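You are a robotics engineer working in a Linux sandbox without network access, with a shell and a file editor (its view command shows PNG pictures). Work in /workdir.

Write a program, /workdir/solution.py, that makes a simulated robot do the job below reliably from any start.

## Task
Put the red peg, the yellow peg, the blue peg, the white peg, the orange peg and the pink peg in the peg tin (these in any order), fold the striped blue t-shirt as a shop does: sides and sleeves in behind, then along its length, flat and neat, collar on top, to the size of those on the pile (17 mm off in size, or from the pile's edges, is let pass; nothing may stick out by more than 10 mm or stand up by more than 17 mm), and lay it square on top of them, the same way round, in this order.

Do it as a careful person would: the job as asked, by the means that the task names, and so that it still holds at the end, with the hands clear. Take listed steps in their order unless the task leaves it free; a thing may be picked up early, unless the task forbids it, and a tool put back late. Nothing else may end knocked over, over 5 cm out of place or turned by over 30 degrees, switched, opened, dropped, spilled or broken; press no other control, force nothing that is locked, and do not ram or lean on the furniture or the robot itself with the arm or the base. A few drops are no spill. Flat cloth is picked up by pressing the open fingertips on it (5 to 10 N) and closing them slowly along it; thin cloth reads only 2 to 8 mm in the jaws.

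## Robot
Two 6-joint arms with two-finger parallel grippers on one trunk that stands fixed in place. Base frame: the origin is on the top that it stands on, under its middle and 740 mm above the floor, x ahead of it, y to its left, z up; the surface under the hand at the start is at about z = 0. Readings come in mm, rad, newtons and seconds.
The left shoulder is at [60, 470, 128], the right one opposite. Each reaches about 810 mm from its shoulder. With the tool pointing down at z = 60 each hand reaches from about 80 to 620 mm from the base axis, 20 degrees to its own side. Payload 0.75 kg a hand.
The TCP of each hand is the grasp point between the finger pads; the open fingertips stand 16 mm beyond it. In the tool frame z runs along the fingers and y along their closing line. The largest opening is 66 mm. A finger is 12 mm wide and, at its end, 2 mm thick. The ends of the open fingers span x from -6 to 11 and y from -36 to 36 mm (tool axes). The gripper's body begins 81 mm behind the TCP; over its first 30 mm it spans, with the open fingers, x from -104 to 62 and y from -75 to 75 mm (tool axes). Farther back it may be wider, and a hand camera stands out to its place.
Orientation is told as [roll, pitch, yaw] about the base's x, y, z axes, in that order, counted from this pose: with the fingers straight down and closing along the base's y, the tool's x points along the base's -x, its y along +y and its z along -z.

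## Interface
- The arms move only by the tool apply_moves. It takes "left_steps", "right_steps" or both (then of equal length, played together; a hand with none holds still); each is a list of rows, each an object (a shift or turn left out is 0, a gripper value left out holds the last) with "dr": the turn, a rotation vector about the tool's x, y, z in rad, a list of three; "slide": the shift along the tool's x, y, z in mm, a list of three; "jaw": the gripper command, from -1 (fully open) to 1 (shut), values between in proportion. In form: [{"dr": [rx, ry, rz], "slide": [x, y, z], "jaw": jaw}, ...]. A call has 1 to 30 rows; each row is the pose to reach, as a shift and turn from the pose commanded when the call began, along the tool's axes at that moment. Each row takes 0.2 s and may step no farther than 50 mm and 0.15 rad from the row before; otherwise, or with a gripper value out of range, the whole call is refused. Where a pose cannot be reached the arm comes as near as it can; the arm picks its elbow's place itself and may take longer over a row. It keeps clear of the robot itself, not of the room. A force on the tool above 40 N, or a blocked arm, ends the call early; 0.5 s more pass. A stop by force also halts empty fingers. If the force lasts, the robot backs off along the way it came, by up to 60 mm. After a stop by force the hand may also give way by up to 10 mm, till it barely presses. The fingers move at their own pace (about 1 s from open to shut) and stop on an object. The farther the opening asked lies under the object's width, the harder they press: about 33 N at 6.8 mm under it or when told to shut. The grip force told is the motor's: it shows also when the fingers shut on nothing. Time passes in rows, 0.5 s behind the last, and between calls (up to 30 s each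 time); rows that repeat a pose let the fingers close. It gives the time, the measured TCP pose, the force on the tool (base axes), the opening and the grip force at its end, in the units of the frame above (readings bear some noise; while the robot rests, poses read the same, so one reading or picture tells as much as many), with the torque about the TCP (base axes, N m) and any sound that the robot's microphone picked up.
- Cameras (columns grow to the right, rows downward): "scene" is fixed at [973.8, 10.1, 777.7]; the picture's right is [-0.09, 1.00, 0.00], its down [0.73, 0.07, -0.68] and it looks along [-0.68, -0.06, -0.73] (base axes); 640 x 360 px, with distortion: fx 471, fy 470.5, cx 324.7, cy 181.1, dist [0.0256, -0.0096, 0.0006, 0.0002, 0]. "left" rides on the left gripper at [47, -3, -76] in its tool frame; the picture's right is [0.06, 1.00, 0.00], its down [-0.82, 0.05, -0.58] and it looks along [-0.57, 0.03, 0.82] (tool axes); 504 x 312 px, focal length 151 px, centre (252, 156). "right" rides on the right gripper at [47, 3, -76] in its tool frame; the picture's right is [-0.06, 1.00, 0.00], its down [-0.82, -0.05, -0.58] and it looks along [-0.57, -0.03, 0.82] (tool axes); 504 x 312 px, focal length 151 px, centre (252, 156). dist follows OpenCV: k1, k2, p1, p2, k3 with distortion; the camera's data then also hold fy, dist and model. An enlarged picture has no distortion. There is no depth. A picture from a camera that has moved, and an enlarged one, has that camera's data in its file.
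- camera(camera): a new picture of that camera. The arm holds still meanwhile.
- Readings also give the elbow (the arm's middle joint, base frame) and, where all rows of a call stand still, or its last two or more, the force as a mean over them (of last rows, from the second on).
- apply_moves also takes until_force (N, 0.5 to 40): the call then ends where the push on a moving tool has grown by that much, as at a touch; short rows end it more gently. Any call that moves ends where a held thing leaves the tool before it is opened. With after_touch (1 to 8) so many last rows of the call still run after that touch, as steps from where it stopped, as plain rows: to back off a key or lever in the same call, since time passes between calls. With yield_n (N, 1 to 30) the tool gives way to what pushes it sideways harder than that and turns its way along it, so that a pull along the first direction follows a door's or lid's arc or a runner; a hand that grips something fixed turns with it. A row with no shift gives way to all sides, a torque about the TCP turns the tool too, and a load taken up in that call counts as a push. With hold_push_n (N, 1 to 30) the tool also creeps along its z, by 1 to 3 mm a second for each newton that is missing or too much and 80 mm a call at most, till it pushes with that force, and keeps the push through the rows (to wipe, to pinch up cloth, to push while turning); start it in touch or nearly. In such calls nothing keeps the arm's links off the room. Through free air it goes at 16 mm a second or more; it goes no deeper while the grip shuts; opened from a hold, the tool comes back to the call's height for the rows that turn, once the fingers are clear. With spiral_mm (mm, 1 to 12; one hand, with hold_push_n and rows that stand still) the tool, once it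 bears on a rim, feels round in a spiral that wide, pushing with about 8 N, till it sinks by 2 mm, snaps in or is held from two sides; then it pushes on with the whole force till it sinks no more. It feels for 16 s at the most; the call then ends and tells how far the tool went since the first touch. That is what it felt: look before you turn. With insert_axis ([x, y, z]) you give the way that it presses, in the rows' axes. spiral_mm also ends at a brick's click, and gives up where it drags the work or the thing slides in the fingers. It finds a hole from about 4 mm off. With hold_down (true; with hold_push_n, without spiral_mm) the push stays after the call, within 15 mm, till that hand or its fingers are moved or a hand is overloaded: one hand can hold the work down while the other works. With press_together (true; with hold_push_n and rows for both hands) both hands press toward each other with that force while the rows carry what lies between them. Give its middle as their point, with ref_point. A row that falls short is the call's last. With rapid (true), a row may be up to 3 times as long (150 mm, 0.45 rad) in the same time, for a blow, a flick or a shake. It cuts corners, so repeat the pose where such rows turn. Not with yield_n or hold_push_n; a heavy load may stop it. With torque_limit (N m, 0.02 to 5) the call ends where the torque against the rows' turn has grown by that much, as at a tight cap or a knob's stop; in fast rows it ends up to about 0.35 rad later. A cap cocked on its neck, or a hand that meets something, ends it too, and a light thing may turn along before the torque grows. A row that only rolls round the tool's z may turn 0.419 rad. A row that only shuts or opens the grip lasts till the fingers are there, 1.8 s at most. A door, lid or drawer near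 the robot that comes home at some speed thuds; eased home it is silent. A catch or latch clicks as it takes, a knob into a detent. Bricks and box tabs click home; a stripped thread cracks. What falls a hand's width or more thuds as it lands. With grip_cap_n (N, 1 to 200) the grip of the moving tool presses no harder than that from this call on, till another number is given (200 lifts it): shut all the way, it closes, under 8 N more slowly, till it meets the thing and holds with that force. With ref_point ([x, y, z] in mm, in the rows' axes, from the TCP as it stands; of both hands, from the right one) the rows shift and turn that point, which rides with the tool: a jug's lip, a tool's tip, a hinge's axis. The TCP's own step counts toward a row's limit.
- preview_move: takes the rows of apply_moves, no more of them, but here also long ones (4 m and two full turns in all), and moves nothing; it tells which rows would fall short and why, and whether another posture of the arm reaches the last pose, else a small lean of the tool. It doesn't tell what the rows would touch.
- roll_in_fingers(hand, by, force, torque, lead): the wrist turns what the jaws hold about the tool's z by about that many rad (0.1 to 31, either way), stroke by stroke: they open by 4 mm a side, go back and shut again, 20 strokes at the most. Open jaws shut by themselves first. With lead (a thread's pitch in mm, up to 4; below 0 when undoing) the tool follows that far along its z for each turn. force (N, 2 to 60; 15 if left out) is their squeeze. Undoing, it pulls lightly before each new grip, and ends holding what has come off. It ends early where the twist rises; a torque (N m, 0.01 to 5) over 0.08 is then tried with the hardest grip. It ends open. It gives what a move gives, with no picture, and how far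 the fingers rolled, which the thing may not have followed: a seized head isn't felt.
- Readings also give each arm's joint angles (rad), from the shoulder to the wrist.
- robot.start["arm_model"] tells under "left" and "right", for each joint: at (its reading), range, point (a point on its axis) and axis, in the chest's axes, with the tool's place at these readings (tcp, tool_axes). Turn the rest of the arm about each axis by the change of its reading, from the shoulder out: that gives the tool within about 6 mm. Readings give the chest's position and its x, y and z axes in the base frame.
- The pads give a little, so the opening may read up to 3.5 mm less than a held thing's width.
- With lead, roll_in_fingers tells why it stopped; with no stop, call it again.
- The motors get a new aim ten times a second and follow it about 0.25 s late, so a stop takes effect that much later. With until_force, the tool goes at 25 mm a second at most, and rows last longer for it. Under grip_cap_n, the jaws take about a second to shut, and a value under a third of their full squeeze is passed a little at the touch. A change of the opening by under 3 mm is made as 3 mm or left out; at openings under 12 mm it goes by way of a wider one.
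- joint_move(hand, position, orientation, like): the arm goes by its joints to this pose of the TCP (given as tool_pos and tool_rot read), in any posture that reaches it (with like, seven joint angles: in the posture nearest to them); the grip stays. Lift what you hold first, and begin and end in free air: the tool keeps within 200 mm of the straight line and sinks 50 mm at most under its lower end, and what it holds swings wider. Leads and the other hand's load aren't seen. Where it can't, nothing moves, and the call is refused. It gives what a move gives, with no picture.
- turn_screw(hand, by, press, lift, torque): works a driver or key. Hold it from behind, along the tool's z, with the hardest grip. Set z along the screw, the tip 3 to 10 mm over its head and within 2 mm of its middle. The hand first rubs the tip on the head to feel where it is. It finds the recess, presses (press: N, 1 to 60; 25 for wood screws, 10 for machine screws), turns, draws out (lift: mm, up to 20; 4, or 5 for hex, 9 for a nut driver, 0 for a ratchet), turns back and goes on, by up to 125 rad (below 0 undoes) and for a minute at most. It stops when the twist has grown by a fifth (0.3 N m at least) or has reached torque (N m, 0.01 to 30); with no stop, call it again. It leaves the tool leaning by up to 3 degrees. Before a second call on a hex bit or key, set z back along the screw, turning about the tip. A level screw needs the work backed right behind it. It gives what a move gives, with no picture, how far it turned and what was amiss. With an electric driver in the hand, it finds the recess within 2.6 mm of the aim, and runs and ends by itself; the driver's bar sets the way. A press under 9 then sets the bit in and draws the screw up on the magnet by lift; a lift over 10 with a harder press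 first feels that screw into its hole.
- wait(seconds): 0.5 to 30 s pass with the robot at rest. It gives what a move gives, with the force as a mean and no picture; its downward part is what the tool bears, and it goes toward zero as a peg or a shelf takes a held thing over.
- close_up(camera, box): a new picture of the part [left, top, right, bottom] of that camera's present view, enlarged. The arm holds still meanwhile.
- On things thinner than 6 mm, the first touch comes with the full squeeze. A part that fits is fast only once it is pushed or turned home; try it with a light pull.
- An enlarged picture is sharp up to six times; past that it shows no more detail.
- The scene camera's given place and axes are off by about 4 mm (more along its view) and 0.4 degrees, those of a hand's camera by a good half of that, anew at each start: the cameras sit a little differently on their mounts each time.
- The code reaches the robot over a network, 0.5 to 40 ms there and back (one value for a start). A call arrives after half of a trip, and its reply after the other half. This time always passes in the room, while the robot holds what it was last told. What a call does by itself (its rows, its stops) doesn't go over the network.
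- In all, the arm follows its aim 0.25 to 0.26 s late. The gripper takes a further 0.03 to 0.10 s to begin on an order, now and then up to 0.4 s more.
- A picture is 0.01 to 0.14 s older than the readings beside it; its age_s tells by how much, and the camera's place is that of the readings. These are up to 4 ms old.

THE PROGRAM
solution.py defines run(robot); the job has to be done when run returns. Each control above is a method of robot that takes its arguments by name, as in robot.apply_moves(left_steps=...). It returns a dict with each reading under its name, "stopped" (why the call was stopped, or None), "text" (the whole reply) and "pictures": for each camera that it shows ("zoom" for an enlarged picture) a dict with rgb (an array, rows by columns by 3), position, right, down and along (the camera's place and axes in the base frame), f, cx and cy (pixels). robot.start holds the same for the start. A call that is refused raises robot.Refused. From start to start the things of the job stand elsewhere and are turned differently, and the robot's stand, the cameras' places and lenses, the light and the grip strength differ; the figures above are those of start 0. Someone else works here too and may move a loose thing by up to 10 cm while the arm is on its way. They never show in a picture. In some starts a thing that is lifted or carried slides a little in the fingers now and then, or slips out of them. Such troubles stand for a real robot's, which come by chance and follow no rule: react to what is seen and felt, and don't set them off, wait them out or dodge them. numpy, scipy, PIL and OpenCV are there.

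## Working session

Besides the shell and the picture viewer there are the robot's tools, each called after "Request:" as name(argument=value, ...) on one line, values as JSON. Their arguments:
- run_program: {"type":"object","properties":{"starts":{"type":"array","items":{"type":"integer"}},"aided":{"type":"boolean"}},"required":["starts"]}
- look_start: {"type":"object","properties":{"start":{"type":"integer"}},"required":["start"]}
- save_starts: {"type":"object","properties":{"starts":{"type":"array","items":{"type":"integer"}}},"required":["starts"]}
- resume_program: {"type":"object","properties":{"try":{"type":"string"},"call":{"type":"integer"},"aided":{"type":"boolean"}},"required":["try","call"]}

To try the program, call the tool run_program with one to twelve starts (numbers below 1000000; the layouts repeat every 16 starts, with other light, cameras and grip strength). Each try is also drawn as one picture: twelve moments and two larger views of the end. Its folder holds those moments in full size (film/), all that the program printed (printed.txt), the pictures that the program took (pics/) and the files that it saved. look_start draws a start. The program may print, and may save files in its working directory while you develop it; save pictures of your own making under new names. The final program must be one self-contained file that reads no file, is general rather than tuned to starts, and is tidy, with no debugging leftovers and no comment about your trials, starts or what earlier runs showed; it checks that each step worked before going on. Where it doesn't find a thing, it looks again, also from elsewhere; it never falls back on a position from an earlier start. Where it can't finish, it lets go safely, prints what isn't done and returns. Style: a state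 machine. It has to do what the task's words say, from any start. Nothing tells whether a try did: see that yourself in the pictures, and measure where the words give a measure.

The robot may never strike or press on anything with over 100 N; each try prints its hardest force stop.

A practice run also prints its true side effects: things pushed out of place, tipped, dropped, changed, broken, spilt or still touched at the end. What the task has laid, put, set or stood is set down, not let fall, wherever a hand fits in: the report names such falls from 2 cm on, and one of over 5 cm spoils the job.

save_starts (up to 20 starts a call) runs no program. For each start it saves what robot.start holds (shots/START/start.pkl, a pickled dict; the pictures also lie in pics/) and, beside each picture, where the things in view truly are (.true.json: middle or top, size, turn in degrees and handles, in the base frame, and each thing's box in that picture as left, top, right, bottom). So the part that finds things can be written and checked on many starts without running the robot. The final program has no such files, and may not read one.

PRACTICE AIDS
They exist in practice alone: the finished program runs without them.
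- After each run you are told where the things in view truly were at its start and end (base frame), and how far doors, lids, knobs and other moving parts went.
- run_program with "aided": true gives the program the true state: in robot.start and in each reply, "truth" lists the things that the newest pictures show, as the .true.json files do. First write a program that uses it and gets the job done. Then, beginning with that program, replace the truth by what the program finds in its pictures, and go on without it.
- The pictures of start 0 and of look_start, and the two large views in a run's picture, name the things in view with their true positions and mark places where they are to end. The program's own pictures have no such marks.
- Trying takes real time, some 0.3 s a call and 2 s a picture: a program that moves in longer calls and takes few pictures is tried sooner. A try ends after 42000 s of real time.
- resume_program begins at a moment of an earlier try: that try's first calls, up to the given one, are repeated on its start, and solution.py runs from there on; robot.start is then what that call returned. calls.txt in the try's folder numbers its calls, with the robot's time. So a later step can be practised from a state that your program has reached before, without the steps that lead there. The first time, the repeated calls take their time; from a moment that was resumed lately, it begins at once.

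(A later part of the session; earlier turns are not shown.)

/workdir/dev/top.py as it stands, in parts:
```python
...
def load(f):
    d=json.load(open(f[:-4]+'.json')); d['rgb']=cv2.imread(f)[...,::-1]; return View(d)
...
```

```bash
cd /workdir/dev; cat parts/45_things.py parts/50_survey.py parts/55_pile.py
```

```text
# ---------------------------------------------------------------- pegs, tin and pile

def tints(view):
    """Each pixel's lightness, redness and blueness, as logs of ratios to those of the table."""
    logs = np.log(view.rgb.astype(np.float32) + 8)
    image = np.dstack([logs.max(2), logs[..., 0] - logs[..., 1], logs[..., 2] - logs[..., 1]])
    light, red, blue = np.moveaxis(image, 2, 0)
    wood = (light > 4.7) & (red > -0.02) & (red < 0.4) & (blue < -0.15) & (blue > -0.7)
    if wood.sum() < 200:
        raise Trouble("a picture shows none of the table")
    return image - np.median(image[wood], 0)


COLOURS = {
    "red": lambda light, red, blue: (red > 0.55) & (blue > -0.3 * red + 0.1),
    "yellow": lambda light, red, blue: (blue < -0.22) & (red < 0.1) & (red > -0.2) & (light > -0.9),
    "blue": lambda light, red, blue: (blue > 0.6) & (red < -0.3) & (light > -1.3),
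    "white": lambda light, red, blue: (blue > 0.17) & (blue < 0.5) & (red < -0.05) & (light > -0.4),
    "orange": lambda light, red, blue: (red > 0.2) & (blue < -0.15) & (light > -0.9),
    "pink": lambda light, red, blue: (red > 0.05) & (red < 0.5) & (blue > 0.22) & (light > -0.9),
    "green": lambda light, red, blue: (red < -0.23) & (blue < 0.12) & (light > -2.0),
    "cream": lambda light, red, blue: (blue > 0.13) & (blue < 0.45) & (red < -0.04) & (light > -0.55),
    "wood": lambda light, red, blue: (abs(red) < 0.13) & (abs(blue) < 0.16),
    "dark": lambda light, red, blue: light < -1.1,
}
PEGS = ("red", "yellow", "blue", "white", "orange", "pink")


def prism(quarter, heights):
    return np.array([[su * u, sv * v, z] for u, v in quarter for su in (-1, 1) for sv in (-1, 1) for z in heights], float)


# A peg's and the tin's u runs along their length; the pile's from the collar to the fold.
PEG = prism([(40, 7)], (1, 17))
TIN = prism([(85, 55), (82, 62), (75, 65)], (1, 50))
PILE = np.array([[u, side * v, 33.0] for side in (-1, 1)
                 for u, v in ((-110, 50), (-94, 86), (-86, 91), (0, 90), (95, 86), (107, 80), (110, 68))])
PILE_LENGTH, PILE_WIDTH, PILE_TOP = 229.0, 189.0, 42.0


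class Plan:
    """What a view shows on a sheet, sorted by colour."""

    def __init__(self, view, sheet):
        image, known = view.sample(tints(view), sheet.points, view.free)
        self.view, self.sheet, self.known = view, sheet, known
        self.tints = np.moveaxis(image, 2, 0)

    def where(self, colour):
        return COLOURS[colour](*self.tints) & self.known

    def disc(self, width):
        return cv2.getStructuringElement(cv2.MORPH_ELLIPSE, (int(width / self.sheet.step) | 1,) * 2)

    def grown(self, mask, by):
        return cv2.dilate(mask.astype(np.uint8), self.disc(2 * by + 1)) > 0

    def blobs(self, mask, least, most, bridge, speck):
        """The mask's patches with an area in these bounds, gaps bridged and specks dropped."""
        mask = cv2.morphologyEx(mask.astype(np.uint8), cv2.MORPH_CLOSE, self.disc(bridge))
        _, labels, stats, _ = cv2.connectedComponentsWithStats(cv2.morphologyEx(mask, cv2.MORPH_OPEN, self.disc(speck)))
        areas = stats[:, cv2.CC_STAT_AREA] * self.sheet.step ** 2
        return [labels == i for i in np.flatnonzero((areas > least) & (areas < most)) if i > 0]

    def fit(self, blob, solid, yaws, hidden):
        """The misfit and the frame of the solid whose silhouette bounds a blob best."""
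        eye, level = self.view.position, self.sheet.points[0, 0, 2]
        rim = blob & self.grown(~blob, self.sheet.step)
        points = self.sheet.points[rim]
        ways = np.array([heading(angle) for angle in range(0, 360, 10)])
        seen = ~self.grown(hidden, 3.0)[rim][np.argmax(points @ ways.T, 0)]
        if seen.sum() < 14:
            return np.inf, None
        ways = ways[seen]
        reach = (points @ ways.T).max(0) + self.sheet.step / 2

        def misfits(x):
            rays = at(x, 0) + solid @ turn(np.radians(x[2]) * UP).T - eye
            return ((eye + rays * (level - eye[2]) / rays[:, 2:]) @ ways.T).max(0) - reach

        best = min((least_squares(misfits, [*points.mean(0)[:2], yaw], loss="cauchy", f_scale=3.0, max_nfev=25)
                    for yaw in yaws), key=lambda result: result.cost)
        return float(np.mean(np.abs(best.fun))), Frame(best.x, best.x[2])


def around(point, reach, step, z):
    return Sheet(Frame(point, 0), (-reach, reach), (-reach, reach), step, z)


def find_peg(plan, colour, shirt):
    """The frame of the peg of this colour on the table, or None."""
    cloth = plan.grown(plan.sheet.draw(plan.sheet.frame.local([shirt.point(*p) for p in OUTLINE])) > 0, 6.0)
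    hidden = ~plan.known | (cloth & (colour in ("blue", "white")))
    found = [(6.0, None)]
    for blob in plan.blobs(plan.where(colour) & ~hidden, 350, 5000, 9.0, 4.0):
        ring = plan.grown(blob, 22.0) & ~plan.grown(blob, 6.0) & plan.known & ~cloth
        if ring.sum() == 0 or plan.where("wood")[ring].mean() > 0.3:
            found.append(plan.fit(blob, PEG, (0, 45, 90, 135), hidden))
    return min(found, key=lambda fit: fit[0])[1]


def find_tin(plan):
    green = plan.where("green")
    hidden = ~plan.known | (plan.where("dark") & ~plan.grown(green, 1.0))
    blobs = plan.blobs(green, 1500, 70000, 9.0, 9.0)
    if not blobs:
        return None
    largest = max(blobs, key=np.sum)
    whole = sum(blob for blob in blobs if (plan.grown(blob, 40.0) & largest).any()) > 0
    misfit, tin = plan.fit(whole, TIN, (0, 45, 90, 135), hidden)
    return tin if misfit < 6.0 else None


def find_pile(plan):
    hidden = ~plan.known | plan.where("dark")
    fits = [plan.fit(blob, PILE, (-40, 0, 40), hidden) for blob in plan.blobs(plan.where("cream"), 15000, 50000, 7.0, 19.0)]
    return min(fits + [(5.0, None)], key=lambda fit: fit[0])[1]


# ---------------------------------------------------------------- finding the bearings

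PARKED = {"left": Pose(np.array([300.0, 560.0, 230.0]), attitude(0)),
          "right": Pose(np.array([300.0, -500.0, 230.0]), attitude(0))}
LENS = np.array([47.0, 0.0, -92.0])      # a hand's camera, from its fingertips


def viewpoint(arm, target, height, yaw, lean=0.0):
    """The pose that shows a target in the free part of the hand's picture, from this far above it."""
    R = attitude(yaw, lean)
    for _ in range(8):
        gaze = R @ [-0.16, 0.0, 1.0]
        pose = Pose(target + gaze * height / gaze[2] - R @ LENS, R)
        R = blend(pose, arm.within_reach(pose), 0.5).R
    return pose


def sight_shirt(rig, side, shirt):
    """Takes pictures of the open shirt from several poses of one hand and registers them."""
    arm, pattern, sightings = rig.arms[side], shirt_pattern(shirt), []
    near = 40.0 if side == "left" else -80.0
    for u, v, z, spin, lean in ((-240, near, 200, 0, 0), (-290, near, 150, 75, 0), (-180, near, 130, 30, 25),
                                (-160, near, 170, -40, 0), (-250, near, 130, -90, 0), (-300, near, 110, -30, 20)):
        target = shirt.point(u, v)
        toward = bearing(target - arm.shoulder)
        for angle in np.arange(lean, 50.0, 3.0):
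            R = attitude(toward + spin, angle, toward)
            gaze = R @ [-0.2, 0.0, 1.0]
            pose = Pose(target + gaze * z / gaze[2], R)
            if arm.stretch(pose) < MOST_STRETCH - 10:
                break
        try:
            rig.jump(side, pose)
        except rig.robot.Refused:
            continue
        told = rig.picture(side)
        fit = register(told, PAST_FINGERS, *pattern)
        if fit is not None and fit[2] < 0.3:
            sightings.append(Sighting(side, rig.read(side), told, fit[0], fit[1]))
    return sightings


# ---------------------------------------------------------------- sliding the pile

# Only the left hand reaches the pile and it takes two to lay the shirt on it, so the pile is pushed
# nearer and then back. Ahead of the two fingertips it runs like a cart. Points are complex numbers here.
Stroke = namedtuple("Stroke", "way length curvature")
TIGHTEST_CURVE, GYRATION, RUN_UP, PUSH_HEIGHT = 1 / 280, 100.0, 28.0, 10.5
MOST_LEAN, SAFE_LEAN = 48.0, 32.0
PILE_CORNERS = np.array([complex(u * PILE_LENGTH, v * PILE_WIDTH) / 2 for u in (-1, 1) for v in (-1, 1)])


def flat(point):
    return complex(point[0], point[1])


def course(centre, facing, stroke, count):
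    """The pile's centres and facings along a stroke; the fingertips' places and headings, with a run-up."""
    run = np.linspace(0, stroke.length, count)
    bend, way = run * stroke.curvature, np.exp(1j * np.radians(stroke.way))
    centres = centre + facing * way * run * np.sinc(bend / (2 * np.pi)) * np.exp(0.5j * bend)
    facings = facing * np.exp(1j * bend)
    behind = (PILE_WIDTH if stroke.way % 180 else PILE_LENGTH) / 2 + 1.0
    tips = centres - facings * way * (behind + 1j * GYRATION ** 2 * stroke.curvature)
    return centres, facings, np.r_[tips[0] - RUN_UP * facing * way, tips], np.r_[facing, facings] * way


def wrist_spans(tips, aheads, lean):
    """How far the left wrist is from its shoulder's axis, and from its shoulder, while it pushes."""
    shoulder = SHOULDERS["left"]
    out = np.abs(tips - HAND * np.sin(np.radians(lean)) * aheads - flat(shoulder))
    return out, np.hypot(out, PUSH_HEIGHT + HAND * np.cos(np.radians(lean)) - shoulder[2])


def plan_strokes(pile, goal, slack, kerb, loaded):
    """The strokes that bring the pile to a goal, give or take a slack (x, y, yaw), left of y = kerb."""
    base = flat(SHOULDERS["left"])

    def faults(x, ways):
        centre, facing, found = flat(pile.origin), flat(pile.u), []
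        for way, length, curve in zip(ways, x[::2], x[1::2]):
            centres, facings, tips, aheads = course(centre, facing, Stroke(way, length, curve * TIGHTEST_CURVE), 5)
            out, span = wrist_spans(tips, aheads, 0.0 if way == 180 and not loaded else SAFE_LEAN)
            corners = (centres[1:, None] + facings[1:, None] * PILE_CORNERS).ravel()
            excess = np.r_[span - MOST_STRETCH + 4, 185 - out, 190 - np.abs(tips - 100 * aheads - base),
                           125 - np.abs(corners - base), kerb - corners.imag]
            found += [np.maximum(excess, 0) / 4, [0.7 * curve, length / 400]]
            centre, facing = centres[-1], facings[-1]
        miss = centre - flat(goal.origin)
        return np.concatenate(found + [np.array([miss.real, miss.imag, np.angle(facing / flat(goal.u), True)]) / slack])

    side = 90 if goal.origin[1] > pile.origin[1] else -90
    plans = [(np.sum(faults([], ()) ** 2), [])]
    for along in (0, 180):
        for ways in ((side,), (along,), (side, side), (side, along), (along, side), (side, along, side),
                     (along, side, along), (along, side, side), (side, side, along)):
            fit = least_squares(faults, [100.0, 0.0] * len(ways), x_scale=[100.0, 1.0] * len(ways), args=(ways,),
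                                bounds=([10.0, -1.0] * len(ways), [450.0, 1.0] * len(ways)), max_nfev=30)
            plans.append((2 * fit.cost + 1.5 * len(ways), [Stroke(way, length, curve * TIGHTEST_CURVE)
                                                           for way, length, curve in zip(ways, fit.x[::2], fit.x[1::2])]))
    return min(plans, key=lambda plan: plan[0])[1]


def push_pile(rig, pile, stroke):
    """Pushes the lowest shirt of the pile through a stroke; gives where the pile should then be."""
    centres, facings, tips, aheads = course(flat(pile.origin), flat(pile.u), stroke, int(stroke.length / 16) + 2)
    lean = next((lean for lean in np.arange(MOST_LEAN, 0, -2.0)
                 if wrist_spans(tips, aheads, lean)[1].max() < MOST_STRETCH), 0.0)
    height = 7.0 + (PUSH_HEIGHT - 7.0) * lean / MOST_LEAN
    poses = [Pose(np.array([tip.real, tip.imag, height]), attitude(np.angle(ahead, True), lean))
             for tip, ahead in zip(tips, aheads)]
    clear = Pose(poses[-1].p - 0.7 * RUN_UP * heading(np.angle(aheads[-1], True)) + 4 * UP, poses[-1].R)
    rig.travel("left", raised(poses[0], 130))
    rig.go({"left": [Step(raised(poses[0], 40), FULL_OPENING), raised(poses[0], 3), blend(*poses[:2], 0.5)]
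            + poses[1:] + [poses[-1]] * 2 + [clear, raised(clear, 130)]}, pace=30)
    return Frame((centres[-1].real, centres[-1].imag), np.angle(facings[-1], True))
```

```bash
cd /workdir/dev; cat parts/60_strip.py parts/65_fold.py; cat ../solution.py; cat harness.py build.py dry.py
```

```text
# ---------------------------------------------------------------- the folded shirt

def overhead(views, sheet, classify):
    """What the views show on a sheet, each point from the camera most nearly above it."""
    best, steepest = None, np.zeros(sheet.u.shape)
    for view in views:
        seen, known = view.sample(classify(view.rgb), sheet.points, PAST_FINGERS)
        rays = view.position - sheet.points
        steepness = known * rays[..., 2] / np.linalg.norm(rays, axis=2)
        best = seen if best is None else np.where((steepness > steepest)[..., None], seen, best)
        steepest = np.maximum(steepness, steepest)
    return best, steepest > 0


def largest_blob(mask):
    count, labels, stats, _ = cv2.connectedComponentsWithStats(mask.astype(np.uint8))
    if count < 2:
        raise Trouble("the shirt is not where it was laid")
    contours, _ = cv2.findContours((labels == 1 + np.argmax(stats[1:, 4])).astype(np.uint8),
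                                   cv2.RETR_EXTERNAL, cv2.CHAIN_APPROX_NONE)
    return cv2.fillPoly(np.zeros(mask.shape, np.uint8), contours, 1) > 0


def extents(blob, values):
    """The least and the greatest value in each row of a blob."""
    return np.where(blob, values, np.inf).min(1), np.where(blob, values, -np.inf).max(1)


Strip = namedtuple("Strip", "frame length width right left")


def measure_strip(views, frame):
    """The shirt with its sides folded in: its frame, its size and the run of its two edges."""
    for _ in range(2):
        sheet = Sheet(frame, (-490, 35), (-160, 160), 1.0, 9.0)
        seen, known = overhead(views, sheet, blue_and_wood)
        blob = largest_blob(known & (seen[..., 1] < 0.5))
        u = sheet.u[:, 0]
        right, left = extents(blob, sheet.v)
        rows = (u > -385) & (u < -40) & blob.any(1)
        if rows.sum() < 200:
            raise Trouble("the shirt does not lie at full length")
        slope, middle = np.polyfit(u[rows], (left[rows] + right[rows]) / 2, 1)
        neck, hem = (np.median(ends[np.abs(sheet.v[0] - middle - slope * end) < 25])
                     for ends, end in zip(extents(blob.T, sheet.u.T), (-435, 0)))
        shift = (neck + 435 + hem) / 2
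        frame = frame.moved(shift, middle + slope * shift, np.degrees(np.arctan(slope)))
    rows = (u > -385) & (u < -8)
    return Strip(frame, hem - neck, float(np.median((left - right)[rows])), right[rows], left[rows])


# ---------------------------------------------------------------- folding

SIDE_GRIPS = {"right": -403.0, "left": -22.0}       # where along the shirt each hand lifts its right fold
STRIP_WIDTHS = {"right": 160.0, "left": 172.0}      # the folds open a little when the strip is lifted again
MIDDLE_GRIP, EDGE_MARGIN = -213.0, 22.0
PINCH_PRESS = 7.0


def pinch_pose(arm, point, yaw):
    """The most upright pose within reach that pinches across this bearing."""
    options = sorted(((spin / 12) ** 2 + (lean / 35) ** 2, spin, lean)
                     for spin in np.arange(-45.0, 46.0, 3.0) for lean in np.arange(-50.0, 51.0, 2.0))
    for _, spin, lean in options:
        pose = Pose(point, attitude(yaw + spin, lean))
        if arm.stretch(pose) <= MOST_STRETCH:
            return pose
    raise Trouble(f"the shirt is out of the {arm.side} hand's reach")


def pinch(rig, poses, opening):
    """Presses the open fingertips on the cloth and closes them along it."""
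    rig.go({side: [Step(raised(pose, 70), opening)] for side, pose in poses.items()}, pace=45)
    rig.go({side: [raised(pose, 12)] * 2 for side, pose in poses.items()}, pace=20)
    for side, pose in poses.items():
        rig.arms[side].trim[:2] += 0.8 * (pose.p - rig.pose(side).p)[:2]
    rig.play({side: [Step(raised(pose, 5))] + [Step(pose, None, PINCH_PRESS * share) for share in (0, 0.5, 1, 1)]
              for side, pose in poses.items()})
    rig.play({side: [Step(pose, opening * (0.8 - 0.2 * i), PINCH_PRESS + i % 2 - 0.5) for i in range(5)]
              + [Step(pose, None, PINCH_PRESS / 2)] for side, pose in poses.items()})


def let_go(rig, sides, opening, rise=80.0):
    rig.play({side: [Step(rig.goal(side), opening)] for side in sides})
    rig.go({side: [raised(rig.goal(side), rise)] for side in sides})


def lay_strip(rig, poses, place):
    """Lifts the shirt by its right fold and lays it down in a Z: left side, then the front over both sides."""
    attitudes, tension = {"right": attitude(place.yaw), "left": attitude(place.yaw, 44)}, {"right": -2.0, "left": 2.0}

    def route(side, way):
        width = STRIP_WIDTHS[side]
        short, fold = 180.0 - width, 17.0 - width / 2
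        points = {"up": [(-95 - short, 280), (-115 - short, 362 - short / 2)] + [(-115 - short, 362 - short / 2)] * 2,
                  "over": [(v - short, z - short / 2) for v, z in ((-105, 338), (-60, 320), (-20, 285))]
                  + [(fold + width + 9, width + 4)],
                  "back": [(fold + 72, 75), (fold + 18, 22), (fold, 12)]}[way]
        return [Pose(place.point(SIDE_GRIPS[side] + tension[side], v, z), attitudes[side]) for v, z in points]

    rig.go({side: [raised(pose, 10), Pose(pose.p + tension[side] * place.u + 10 * place.v + 107 * UP, pose.R)]
            for side, pose in poses.items()})
    for way, pace in (("up", 30), ("over", 22), ("back", 22)):
        rig.go({side: route(side, way) for side in poses}, pace=pace)


def middle_poses(frame, u, reach, z):
    """The hands either side of a frame's middle line, closing along it."""
    return {"right": Pose(frame.point(u, -reach, z), attitude(frame.yaw + 84, 48)),
            "left": Pose(frame.point(u, reach, z), attitude(frame.yaw - 90, 26 if reach > 39 else 32))}


def lay_on_pile(rig, strip, reach, pile, end=87.0, drag=45.0, pause=0, pace=(30, 20)):
    """Lifts the strip by its middle and draws it down on the pile, so that the hem's half goes under."""
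    start = end - 190.0 - drag
    up = [(strip, MIDDLE_GRIP, 20), (strip, MIDDLE_GRIP - 20, 130), (strip, MIDDLE_GRIP - 40, 240)]
    up += [(pile, start - 15, PILE_TOP + 235)] * (1 + pause)
    down = [(pile, u, PILE_TOP + z) for u, z in ((start + 15, 200), (end - 105 - 0.15 * drag, 115), (end - 25, 38), (end, 24))]
    for points, speed in zip((up, down), pace):
        waypoints = [middle_poses(frame, u, reach + 2.0, z) for frame, u, z in points]
        rig.go({side: [poses[side] for poses in waypoints] for side in rig.arms}, pace=speed)
import sys; sys.path.insert(0,'/workdir/dev')
from harness import *
import core
def see_pile(rig,guess,name,search=False):
    rig.travel('left',viewpoint(rig.arms['left'],guess.point(0,0,40),340,guess.yaw-90))
    v=rig.look('left'); f=guess if DRY else find_pile(Plan(v,around(guess.origin,260,2.0,33)))
    log(name,f and (f.origin,round(f.yaw,1)),'guess',guess.origin,round(guess.yaw,1))
    return f or guess
def inspect(rig,pile,name):
    rig.travel('left',viewpoint(rig.arms['left'],pile.point(0,-15,60),340,pile.yaw-90))
    pickle.dump((zoomed(rig,'left',pile,150,130,60),pile),open(name+'.top','wb')); snap(rig,pile.point(0,0,50),190,name)
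def mid(f,u,g,z,lr,ll): return {"right":Pose(f.point(u,-g,z),attitude(f.yaw+84,lr)),"left":Pose(f.point(u,g,z),attitude(f.yaw-90,ll))}
@guarded
def run(robot):
    rig,shirt=setup(robot); k=number()//16; A=rig.arms; W=Frame((545,40),-1.0); u=-218
    w,margin,ten,l0,l1=[(172,14,9,(48,26),(48,26)),(172,22,9,(32,18),(65,42)),(186,56,7,(48,30),(48,30)),(184,47,7,(40,22),(65,40))][k%4]
    core.STRIP_WIDTHS.update(right=w,left=w+2)
    P={s:pinch_pose(A[s],shirt.point(U,6-STRIP_WIDTHS[s]/2,3),shirt.yaw) for s,U in SIDE_GRIPS.items()}
    rig.travel('left',Pose(np.array([450.,200,200]),attitude(0)))
    for s in P: rig.travel(s,raised(P[s],70))
    pinch(rig,P,40); lay_strip(rig,P,W); state(rig,'laid'); let_go(rig,P,40)
    vs=views(rig,{'left':viewpoint(A['left'],W.point(-220,30,9),290,-90,18),'right':viewpoint(A['right'],W.point(-220,-30,9),290,90,18)},'strip')
    strip=measure_strip(vs,W) if not DRY else Strip(W,435,182,np.zeros(400),np.zeros(400))
    log('strip',strip.frame.origin,round(strip.frame.yaw,1),strip.length,strip.width,strip.right[::40],strip.left[::40])
    pile=home=see_pile(rig,Frame((354,550),16),'home'); kerb=strip.frame.point(-220,strip.width/2)[1]+8; Q=Frame((280,kerb+97),0)
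    for i in range(3):
        plan=plan_strokes(pile,Q,(12,12,5),kerb-10,False)
        if not plan: break
        pile=see_pile(rig,push_pile(rig,pile,plan[0]),f'out{i}')
    f=strip.frame; g=strip.width/2-margin; P=mid(f,u,g,6,*l0)
    rig.travel('left',raised(P['left'],150)); keep(rig,'c',(strip,pile))
    pinch(rig,P,50); state(rig,'shut')
    def go(*w,pace=30): rig.go({s:[p[s] for p in w] for s in A},pace=pace)
    lm=np.add(l0,l1)/2; G=g+ten
    go(mid(f,u,g+2,20,*l0),mid(f,u-20,G,130,*lm),mid(f,u-40,G,240,*l1),mid(pile,-150,G,277,*l1)); state(rig,'top'); snap(rig,pile.point(-150,0,170),230)
    go(*[mid(pile,a,G,42+z,*l) for a,z,l in((-125,200,l1),(-25,115,l1),(62,38,lm),(87,24,l0))],pace=20); state(rig,'laid')
    rig.play({s:[Step(rig.goal(s),50)] for s in A})
    go(mid(pile,108,G,69,*l0),mid(pile,100,G+25,150,*l0),pace=14)
    rig.travel('right',Pose(np.array([330.,-100,200]),attitude(60,20)))
    inspect(rig,pile,'packet'); keep(rig,'d',pile)
import os,pickle,time,re,sys
sys.path.insert(0,'/workdir/dev')
from core import *
np.set_printoptions(precision=1,suppress=True,linewidth=200)
T0=time.time()
def number(): return int(re.search(r'start(\d+)',os.getcwd()).group(1))
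def log(*a):
    with open('log.txt','a') as f: print(*a,file=f)
def state(rig,tag,sides=('left','right')):
    for s in sides:
        p=rig.pose(s);g=rig.goal(s)
        log(f"{tag} t={rig.reply['clock']} rt={time.time()-T0:.0f} {s[0]} p={p.p} e={p.p-g.p} er={np.degrees(turn_between(g.R,p.R))} F={np.array(rig.reply[s+'_contact_force'])} w={rig.width(s)}")
def snap(rig,c=(340,100,60),half=380,tag=''):
    v=View(rig.cam); uv=v.project(np.array(c,float)); d=(np.array(c)-v.position)@v.axes[:,2]
    w=min(half*v.focal[0]/d,320);h=w*9/16
    u=np.clip(uv[0],w,640-w); vv=np.clip(uv[1],h,360-h)
    r=rig.robot.close_up(camera='scene',box=[int(u-w),int(vv-h),int(u+w),int(vv+h)])
    truth(r,tag)
def truth(r,tag=''):
    for t in r.get('truth') or []:
        if 'striped' in t['name']: log('  T',tag,'top',t['top_z'],'open',t['lies_open'],'own',np.array(t['own_corners']).astype(int).tolist(),'neck',t['neck'],{k:v for k,v in t.items() if k not in('name','box','centre','top_z','lies_open','own_corners','neck','corners')} or '')
def setup(robot):
    rig=Rig(robot); rig.cam=robot.start['pictures']['scene']; fn=f'/workdir/dev/cache/{number()%16}.pkl'
    if os.path.exists(fn):
        (o,y),vals=pickle.load(open(fn,'rb')); shirt=Frame(o,y)
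        for a,v in zip(rig.arms.values(),vals): a.offsets,a.shift,a.mount=v
    else:
        park(rig); v=rig.picture('scene'); f,sc=find_open_shirt(v); f=frame_seen_from(f,v,register(v,None,*shirt_pattern(f))[0]); S=[]
        for s in rig.arms:
            S+=sight_shirt(rig,s,f); rig.jump(s,PARKED[s])
        shirt,m=calibrate(rig,S,f); log('cal',len(S),np.array(m),shirt.origin,shirt.yaw)
        pickle.dump(((shirt.origin,shirt.yaw),[(a.offsets,a.shift,a.mount) for a in rig.arms.values()]),open(fn,'wb'))
    for a in rig.arms.values(): log('  ',np.degrees(a.offsets),a.shift,a.mount[:3])
    for s in rig.arms: rig.arms[s].goal=rig.pose(s)
    return rig,shirt
def keep(rig,name,extra=None):
    pickle.dump((rig.arms,rig.cam,extra),open(name+'.pkl','wb')); log('keep',name,'t',rig.reply['clock'])
def restore(robot,fn):
    rig=Rig(robot); rig.arms,rig.cam,extra=pickle.load(open(fn,'rb')); return rig,extra
def travel(rig,s,p): rig.travel(s,p)
def release(rig,sides,opening=66,dz=80):
    rig.play({s:[Step(rig.goal(s),opening)] for s in sides})
    rig.go({s:[raised(rig.goal(s),dz)] for s in sides},pace=20)
def park(rig):
    for s in rig.arms: travel(rig,s,PARKED[s])
def views(rig,poses,name=None):
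    rig.go({s:[p,p] for s,p in poses.items()},pace=45)
    out=[]
    for s in poses:
        told=rig.picture(s); out.append(rig.arms[s].camera(rig.read(s),told))
    if name: pickle.dump(out,open(name+'.views','wb'))
    return out
import traceback
def guarded(f):
    def run(robot):
        try: f(robot)
        except Exception as e:
            log(traceback.format_exc()); print('EXC',repr(e)[:200])
    return run
def alltruth(rig,tag=''):
    r=rig.robot.camera(camera='scene')
    for t in r['truth']:
        if 'folded' in t['name']: log('  P',tag,t['name'],t['centre'],t['yaw'])
    truth(r,tag)
def things(rig,*cams):
    out={}
    for c in cams:
        for t in rig.robot.camera(camera=c)['truth']: out[t['name']]=t
    return out
def shot(rig,side,pose,name):
    travel(rig,side,pose); r=rig.robot.camera(camera=side); v=rig.arms[side].camera(rig.read(side),View(r['pictures'][side]))
    pickle.dump((v,r.get('truth')),open(name+'.shot','wb')); return v,{t['name']:t for t in r.get('truth') or []}

DRY=os.getcwd().startswith('/tmp/tmp')
def zoomed(rig,side,frame,hu,hv,z):
    v=rig.look(side); q=v.project(np.array([frame.point(a,b,z) for a in(-hu,hu) for b in(-hv,hv)]))
    box=np.r_[np.maximum(q.min(0),0),np.minimum(q.max(0),(504,312))]
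    return v if DRY else rig.look(side,box)
import glob,sys
src=''.join(open(f).read() for f in sorted(glob.glob('/workdir/dev/parts/*.py')))
open('/workdir/dev/core.py','w').write(src)
if len(sys.argv)>1:
    extra=''.join('\n\n'+open('/workdir/dev/'+f).read() for f in sys.argv[1:] if f!='final')
    open('/workdir/solution.py','w').write(src+extra)
"""dry.py start [start...] : runs solution.py against a kinematic stand-in to catch crashes and reach trouble"""
import sys,os,pickle,runpy,tempfile,json,numpy as np,copy
from scipy.spatial.transform import Rotation as Ro
sys.path.insert(0,'/workdir/dev'); import core
FD=np.diag([-1.,1,-1]); SH={'left':np.array([60,470,128.]),'right':np.array([60,-470,128.])}
class Fake:
    class Refused(Exception): pass
    def __init__(s,n):
        s.start=pickle.load(open(f'/workdir/shots/{n%16}/start.pkl','rb')); s.t=0; s.calls=0; s.pics=0
        s.P={h:(np.array(s.start[h+'_tool_pos'],float),Ro.from_euler('xyz',s.start[h+'_tool_rot']).as_matrix()@FD) for h in SH}; s.w={h:66. for h in SH}
        import glob
        tj=json.load(open(glob.glob(f'/workdir/shots/{n%16}/pics/*scene.true.json')[0])); s.truth=tj if isinstance(tj,list) else next(v for v in tj.values() if isinstance(v,list))
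        s.start['truth']=s.truth
    def rep(s):
        s.calls+=1; r={'stopped':None,'text':'','clock':round(s.t,1),'pictures':{},'truth':s.truth}
        for h,(p,R) in s.P.items():
            A=core.Arm(h); q=core.Pose(p+16*R[:,2],R); p,R=A.bent(q,A.sag(q)); p=p-16*R[:,2]
            r[h+'_tool_pos']=p.tolist(); r[h+'_tool_rot']=Ro.from_matrix(R@FD).as_euler('xyz').tolist(); r[h+'_contact_force']=[0,0,0]; r[h+'_gripper_width']=max(s.w[h],4.5); r[h+'_gripper_force']=0
        return r
    def chk(s,h,p,R):
        w=p-200*R[:,2]; d=np.linalg.norm(w-SH[h])
        if d>600: print('  REACH',s.calls,h,p.round(),round(d))
        low=min((p+R@[x,y,-81])[2] for x in(-104,62) for y in(-75,75))
        if low<0: print('  BODY LOW',s.calls,h,p.round(),round(low))
    def apply_moves(s,left_steps=None,right_steps=None,**k):
        n=0
        for h,st in(('left',left_steps),('right',right_steps)):
            if not st: continue
            assert 1<=len(st)<=30; n=len(st); p0,R0=s.P[h]; lp,lR=p0,R0
            for r in st:
                p=p0+R0@np.array(r.get('slide',[0,0,0])); R=R0@Ro.from_rotvec(r.get('dr',[0,0,0])).as_matrix()
                assert np.linalg.norm(p-lp)<=50 and Ro.from_matrix(R@lR.T).magnitude()<=.15
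                s.chk(h,p,R); lp,lR=p,R
                if 'jaw' in r: s.w[h]=33*(1-r['jaw'])
            s.P[h]=(lp,lR)
        s.t+=.2*n+.5; return s.rep()
    def joint_move(s,hand,position,orientation,like=None):
        s.P[hand]=(np.array(position),Ro.from_euler('xyz',orientation).as_matrix()@FD); s.chk(hand,*s.P[hand]); s.t+=2; return s.rep()
    def wait(s,seconds): s.t+=seconds; return s.rep()
    def camera(s,camera): r=s.rep(); s.pics+=1; r['pictures']={camera:s.start['pictures'][camera]}; return r
    def close_up(s,camera,box): r=s.rep(); s.pics+=1; r['pictures']={'zoom':s.start['pictures'][camera]}; return r
for n in map(int,sys.argv[1:]):
    d=tempfile.mkdtemp(suffix=f'_start{n}'); os.chdir(d); f=Fake(n)
    runpy.run_path('/workdir/solution.py')['run'](f); print(n,'ok',f.calls,'calls',round(f.t),'s',f.pics,'pics',d)
```

```bash
cd /workdir/dev; cat t1.py; cat t2.py; cat shots.py mont.py tops.py hang.py; ls ../runs | tail -60 | tr '\n' ' '; ls ../runs/013_start0 ../runs/012_start* | head -80; ls cache; nproc; free -g
```

```text
from data import *
import time
np.set_printoptions(precision=1,suppress=True,linewidth=200)
def err(f,t,off,per=180,dy=0): return np.r_[(f.origin-t['centre']-off)[:2],wrap(f.yaw-t['yaw']-dy,per)] if f else np.full(3,np.nan)
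def rep(n,E):
    E=np.array(E); ok=~np.isnan(E[:,0]); print(n,len(E),'missing',(~ok).sum(),'mean',E[ok].mean(0),'sd',E[ok].std(0),'max',abs(E[ok]).max(0))
E=[];t0=time.time()
for n,v,T,off,shirt,r in shots('hover?'):
    v.free=PAST_FINGERS; t=[t for t in pickle.load(open(r+'/zoom.shot','rb'))[1] if t['name']=='peg'][int(n[-1])]
    e=err(find_peg(Plan(v,around(t['centre']+off,130,1.0,9)),PEGS[int(n[-1])],shirt),t,off); E.append(e)
    if not abs(e).max()<6: print(n,e)
rep('hover',E); print(time.time()-t0)
for pat,nm,fn,z,per,dy in (('tin','peg tin',find_tin,30,180,0),('tin1','peg tin',find_tin,30,180,0),('pegs2','peg tin',find_tin,30,180,0),('find0','folded cream t-shirt',find_pile,33,360,-90),('home','folded cream t-shirt',find_pile,33,360,-90),('back','folded cream t-shirt',find_pile,33,360,-90)):
    E=[];t0=time.time()
    for n,v,T,off,shirt,r in shots(pat):
        v.free=PAST_FINGERS; t=[q for q in T if q['name']==nm][0]
        e=err(fn(Plan(v,around(t['centre']+off,260,2.0,z))),t,off,per,dy); E.append(e)
        if not abs(e).max()<7: print(n,e)
    rep(pat,E); print(time.time()-t0)
from core import *
import time
H=[(391,589,-7),(316,586,30),(396,592,19),(387,627,31),(362,616,11),(351,577,-27),(388,586,-24),(480,472,7),(370,608,20),(419,562,33),(408,571,8),(309,608,-6),(354,540,16),(423,569,18),(449,590,2),(307,586,-11)]
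def sim(p,g,slack,kerb,loaded):
    out=[]
    for _ in range(6):
        pl=plan_strokes(p,g,slack,kerb,loaded)
        if not pl: break
        s=pl[0]; c,f,t,a=course(flat(p.origin),flat(p.u),s,8); p=Frame((c[-1].real,c[-1].imag),np.angle(f[-1],True))
        lean=next((l for l in np.arange(48,0,-2.) if wrist_spans(t,a,l)[1].max()<584),0)
        out.append(f'{s.way}:{s.length:.0f}/{np.degrees(s.curvature*s.length):.0f}L{lean:.0f}>({p.origin[0]:.0f},{p.origin[1]:.0f},{p.yaw:.0f})')
    return p,' '.join(out)
for i,h in enumerate(H):
    t0=time.time(); home=Frame(h,h[2]); Q=Frame((300,270),0)
    p,a=sim(home,Q,(10,6,4),160,False); e,b=sim(p,home,(8,8,5),-1e3,True)
    print(i,h,a,'\n      ',b,'miss',np.linalg.norm(e.origin-home.origin).round(),round(e.yaw-home.yaw),f'{time.time()-t0:.1f}s')
"""shots.py name[,name] width run... : montage of saved shots"""
import sys,pickle,glob,cv2,numpy as np
from core import *
names=sys.argv[1].split(','); W=int(sys.argv[2]); rows=[]
for pat in sys.argv[3:]:
    for r in sorted(glob.glob('/workdir/runs/'+pat)):
        ims=[]
        for n in names:
            v=pickle.load(open(f'{r}/{n}.shot','rb'))[0]; im=cv2.resize(v.rgb[...,::-1],(W,int(W*312/504)),interpolation=cv2.INTER_AREA)
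            cv2.putText(im,r.split('_')[-1][5:]+' '+n,(3,im.shape[0]-5),0,.5,(0,255,255)); ims.append(im)
        rows.append(np.hstack(ims))
cv2.imwrite('/workdir/dev/m.png',np.vstack(rows))
import sys,glob,cv2,numpy as np,os
# mont.py run [pattern] [cols] [width] [first] [last]
run=sys.argv[1]
if run=='last': run=sorted(glob.glob('/workdir/runs/*'))[-1]
elif not os.path.isdir(run): run=sorted(glob.glob('/workdir/runs/%s*'%run))[0]
pat=sys.argv[2] if len(sys.argv)>2 else 'pics/*.png'
cols=int(sys.argv[3]) if len(sys.argv)>3 else 3
W=int(sys.argv[4]) if len(sys.argv)>4 else 480
fs=[f for f in sorted(glob.glob(run+'/'+pat)) if not os.path.basename(f).startswith('000_')]
if len(sys.argv)>5: fs=fs[int(sys.argv[5]):int(sys.argv[6]) if len(sys.argv)>6 else None]
ims=[]
H=None
for f in fs:
    im=cv2.imread(f)
    if H is None: H=int(W*im.shape[0]/im.shape[1])
    im=cv2.resize(im,(W,H),interpolation=cv2.INTER_AREA)
    cv2.putText(im,os.path.basename(f)[:-4],(3,14),0,0.5,(0,255,255),1,cv2.LINE_AA); ims.append(im)
while len(ims)%cols: ims.append(np.zeros_like(ims[0]))
cv2.imwrite('/workdir/dev/m.png',np.vstack([np.hstack(ims[i:i+cols]) for i in range(0,len(ims),cols)]))
print(run,len(fs))
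"""tops.py name[,name] k run... : packets from above, with the pile's box and the 17 mm band"""
import sys,pickle,glob,cv2,numpy as np,os
from ov import *
names=sys.argv[1].split(','); k=float(sys.argv[2]); ims=[]
for pat in sys.argv[3:]:
    for r in sorted(glob.glob('/workdir/runs/'+pat)):
        for n in names:
            if not os.path.exists(f'{r}/{n}.top'): continue
            v,f=pickle.load(open(f'{r}/{n}.top','rb')); im,sh=ortho(v,f,150,130,55,k); box(im,sh,f); box(im,sh,f,131.5,111.5,(0,0,255)); box(im,sh,f,97.5,77.5,(0,0,255))
            cv2.putText(im,r.split('start')[1]+' '+n,(3,14),0,.5,(0,0,0)); ims.append(im)
c=min(len(ims),max(1,int(1700/ims[0].shape[1])))
while len(ims)%c: ims.append(np.zeros_like(ims[0]))
cv2.imwrite('/workdir/dev/m.png',np.vstack([np.hstack(ims[i:i+c]) for i in range(0,len(ims),c)]))
"""hang.py index width run... : the index-th scene zoom of each run"""
import sys,glob,cv2,numpy as np,json
idx=[int(i) for i in sys.argv[1].split(',')]; W=int(sys.argv[2]); ims=[]
for i in idx:
  for pat in sys.argv[3:]:
    for r in sorted(glob.glob('/workdir/runs/'+pat)):
        fs=[f for f in sorted(glob.glob(r+'/pics/*zoom.png')) if json.load(open(f[:-4]+'.json'))['position'][2]>600]
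        if not -len(fs)<=i<len(fs): continue
        im=cv2.imread(fs[i]); h,w=im.shape[:2]; im=cv2.resize(im[:,w//2-h*5//8:w//2+h*5//8],(W,W*4//5),interpolation=cv2.INTER_AREA); cv2.putText(im,r.split('start')[1],(3,14),0,.5,(0,0,255)); ims.append(im)
c=min(len(ims),1700//W)
while len(ims)%c: ims.append(np.zeros_like(ims[0]))
cv2.imwrite('/workdir/dev/m1.png',np.vstack([np.hstack(ims[i:i+c]) for i in range(0,len(ims),c)]))
007_start28 007_start7 008_start12 008_start28 008_start44 008_start60 008_start76 009_start12 009_start28 009_start44 009_start60 010_start12 010_start28 010_start44 010_start60 010_start76 011_start12 011_start28 011_start44 011_start60 011_start76 011_start92 012_start0 012_start1 012_start2 012_start3 012_start4 012_start5 012_start6 012_start7 013_start10 013_start11 013_start12 013_start13 013_start14 013_start15 013_start8 013_start9 014_start12 014_start28 014_start44 014_start60 014_start76 014_start92 015_start108 015_start12 015_start124 015_start28 015_start44 015_start60 015_start76 015_start92 016_start108 016_start12 016_start124 016_start28 016_start44 016_start60 016_start76 016_start92 ../runs/012_start0:
away.shot
back.shot
calls.txt
film
film.png
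find0.shot
find1.shot
home.shot
home0.shot
log.txt
pegs0.shot
pegs1.shot
pegs2.shot
pegs3.shot
pics
printed.txt
shirt.pkl
solution.py
zoom.shot

../runs/012_start1:
away.shot
back.shot
calls.txt
film
film.png
find0.shot
find1.shot
home.shot
home0.shot
log.txt
pegs0.shot
pegs1.shot
pegs2.shot
pegs3.shot
pics
printed.txt
shirt.pkl
solution.py
zoom.shot

../runs/012_start2:
away.shot
back.shot
calls.txt
film
film.png
find0.shot
find1.shot
home.shot
home0.shot
log.txt
pegs0.shot
pegs1.shot
pegs2.shot
pegs3.shot
pics
printed.txt
shirt.pkl
solution.py
zoom.shot

../runs/012_start3:
away.shot
back.shot
calls.txt
film
film.png
find0.shot
find1.shot
home.shot
home0.shot
log.txt
pegs0.shot
pegs1.shot
pegs2.shot
pegs3.shot
pics
printed.txt
0.pkl
1.pkl
10.pkl
11.pkl
12.pkl
13.pkl
14.pkl
15.pkl
2.pkl
28.pkl
3.pkl
4.pkl
5.pkl
6.pkl
7.pkl
8.pkl
9.pkl
2
               total        used        free      shared  buff/cache   available
Mem:               3           0           3           0           0           3
Swap:              0           0           0ls: cannot access '../runs/013_start0': No such file or directory
```

```bash
cd /workdir/dev; python3 - <<'E'
import json,glob,numpy as np
for n in range(16):
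    tj=json.load(open(glob.glob(f'/workdir/shots/{n}/pics/*scene.true.json')[0]))
    T=tj if isinstance(tj,list) else next(v for v in tj.values() if isinstance(v,list))
    if n==0:
        for t in T: print(t)
    print(n,' '.join(f"{t['name'][:3]}({t['centre'][0]:.0f},{t['centre'][1]:.0f},{t['yaw']:.0f})" for t in T if 'peg' in t['name']))
E
```

```text
{'name': 'peg', 'centre': [577.0, -238.0, 8.0], 'size': [80.0, 18.0, 17.0], 'yaw': -145.0, 'tilt': 0, 'foot_top_z': [0.0, 17.0], 'box': [193, 278, 217, 321]}
{'name': 'tin', 'top': [216.0, -165.0, 4.0], 'size': [124.0, 164.0], 'yaw': 92.0}
{'name': 'peg', 'centre': [515.0, -13.0, 8.0], 'size': [80.0, 18.0, 17.0], 'yaw': -68.0, 'tilt': 0, 'foot_top_z': [0.0, 17.0], 'box': [310, 267, 353, 288]}
{'name': 'peg', 'centre': [398.0, -289.0, 8.0], 'size': [80.0, 18.0, 17.0], 'yaw': 73.0, 'tilt': 0, 'foot_top_z': [0.0, 17.0], 'box': [183, 207, 220, 227]}
{'name': 'peg', 'centre': [399.0, -114.0, 8.0], 'size': [80.0, 18.0, 17.0], 'yaw': 79.0, 'tilt': 0, 'foot_top_z': [0.0, 17.0], 'box': [266, 215, 305, 233]}
{'name': 'peg', 'centre': [506.0, -268.0, 8.0], 'size': [80.0, 18.0, 17.0], 'yaw': -100.0, 'tilt': 0, 'foot_top_z': [0.0, 17.0], 'box': [177, 254, 219, 274]}
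{'name': 'peg', 'centre': [341.0, -158.0, 8.0], 'size': [80.0, 18.0, 17.0], 'yaw': 75.0, 'tilt': 0, 'foot_top_z': [0.0, 17.0], 'box': [251, 192, 287, 210]}
{'name': 'striped blue t-shirt', 'centre': [334.0, 200.0, 2.0], 'corners': [[565.0, 33.0, 2.0], [566.0, 366.0, 2.0], [219.0, 452.0, 3.0], [219.0, -52.0, 3.0]], 'top_z': 8.0, 'own_corners': [[565.0, 33.0, 2.0], [566.0, 366.0, 2.0], [219.0, 452.0, 3.0], [219.0, -52.0, 3.0]], 'lies_open': 1.0, 'neck': [131.0, 200.0, 2.0], 'box': [321, 141, 556, 325]}
{'name': 'peg tin', 'centre': [216.0, -165.0, 25.0], 'size': [130.0, 170.0, 50.0], 'yaw': 92.0, 'tilt': 0, 'foot_top_z': [0.0, 50.0], 'box': [240, 122, 306, 190]}
0 peg(577,-238,-145) peg(515,-13,-68) peg(398,-289,73) peg(399,-114,79) peg(506,-268,-100) peg(341,-158,75) peg(216,-165,92)
1 peg(572,-274,-136) peg(491,-62,-113) peg(496,-305,96) peg(402,-191,99) peg(364,-312,-119) peg(467,-206,84) peg(210,-227,117)
2 peg(560,-265,81) peg(465,-18,-86) peg(567,-147,63) peg(502,-179,75) peg(431,-256,-88) peg(439,-115,91) peg(279,-174,126)
3 peg(566,-247,-76) peg(570,-87,-101) peg(511,-267,86) peg(516,-79,103) peg(426,-243,-91) peg(427,-23,80) peg(292,-224,122)
4 peg(558,-262,71) peg(564,-126,-116) peg(385,-116,99) peg(525,-28,93) peg(412,-292,-109) peg(460,-41,93) peg(201,-198,83)
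5 peg(620,-318,88) peg(591,-67,-79) peg(612,-221,79) peg(546,-176,90) peg(430,-209,-89) peg(462,-67,143) peg(282,-254,125)
6 peg(584,-322,90) peg(568,-114,-102) peg(532,-327,81) peg(515,-145,99) peg(479,-284,-86) peg(383,-66,110) peg(319,-237,55)
7 peg(627,-329,77) peg(604,-167,-83) peg(576,-376,84) peg(456,-167,93) peg(525,-332,97) peg(512,-174,109) peg(334,-294,100)
8 peg(578,-233,-96) peg(573,-118,10) peg(514,-232,73) peg(383,-81,101) peg(366,-192,-80) peg(479,-96,62) peg(223,-184,65)
9 peg(638,-274,95) peg(586,-67,-85) peg(581,-333,106) peg(572,-211,106) peg(397,-257,-74) peg(428,-152,81) peg(250,-209,102)
10 peg(565,-211,87) peg(546,-28,98) peg(505,-253,81) peg(525,-141,88) peg(338,-148,-105) peg(446,-47,68) peg(200,-184,89)
11 peg(548,-251,-93) peg(555,-116,-101) peg(501,-251,81) peg(507,-151,97) peg(450,-288,-87) peg(392,-59,69) peg(293,-233,61)
12 peg(578,-381,97) peg(569,-241,-92) peg(377,-272,120) peg(512,-274,120) peg(462,-386,-113) peg(406,-155,101) peg(244,-294,93)
13 peg(611,-312,79) peg(536,-67,-113) peg(562,-327,84) peg(624,-85,70) peg(571,-206,-116) peg(485,-77,92) peg(357,-237,78)
14 peg(586,-254,96) peg(555,-113,-105) peg(407,-143,89) peg(504,-50,85) peg(469,-235,-108) peg(446,-15,87) peg(265,-208,89)
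15 peg(569,-291,51) peg(570,-152,-90) peg(395,-225,74) peg(516,-72,88) peg(406,-329,-52) peg(465,-195,98) peg(174,-209,83)
```

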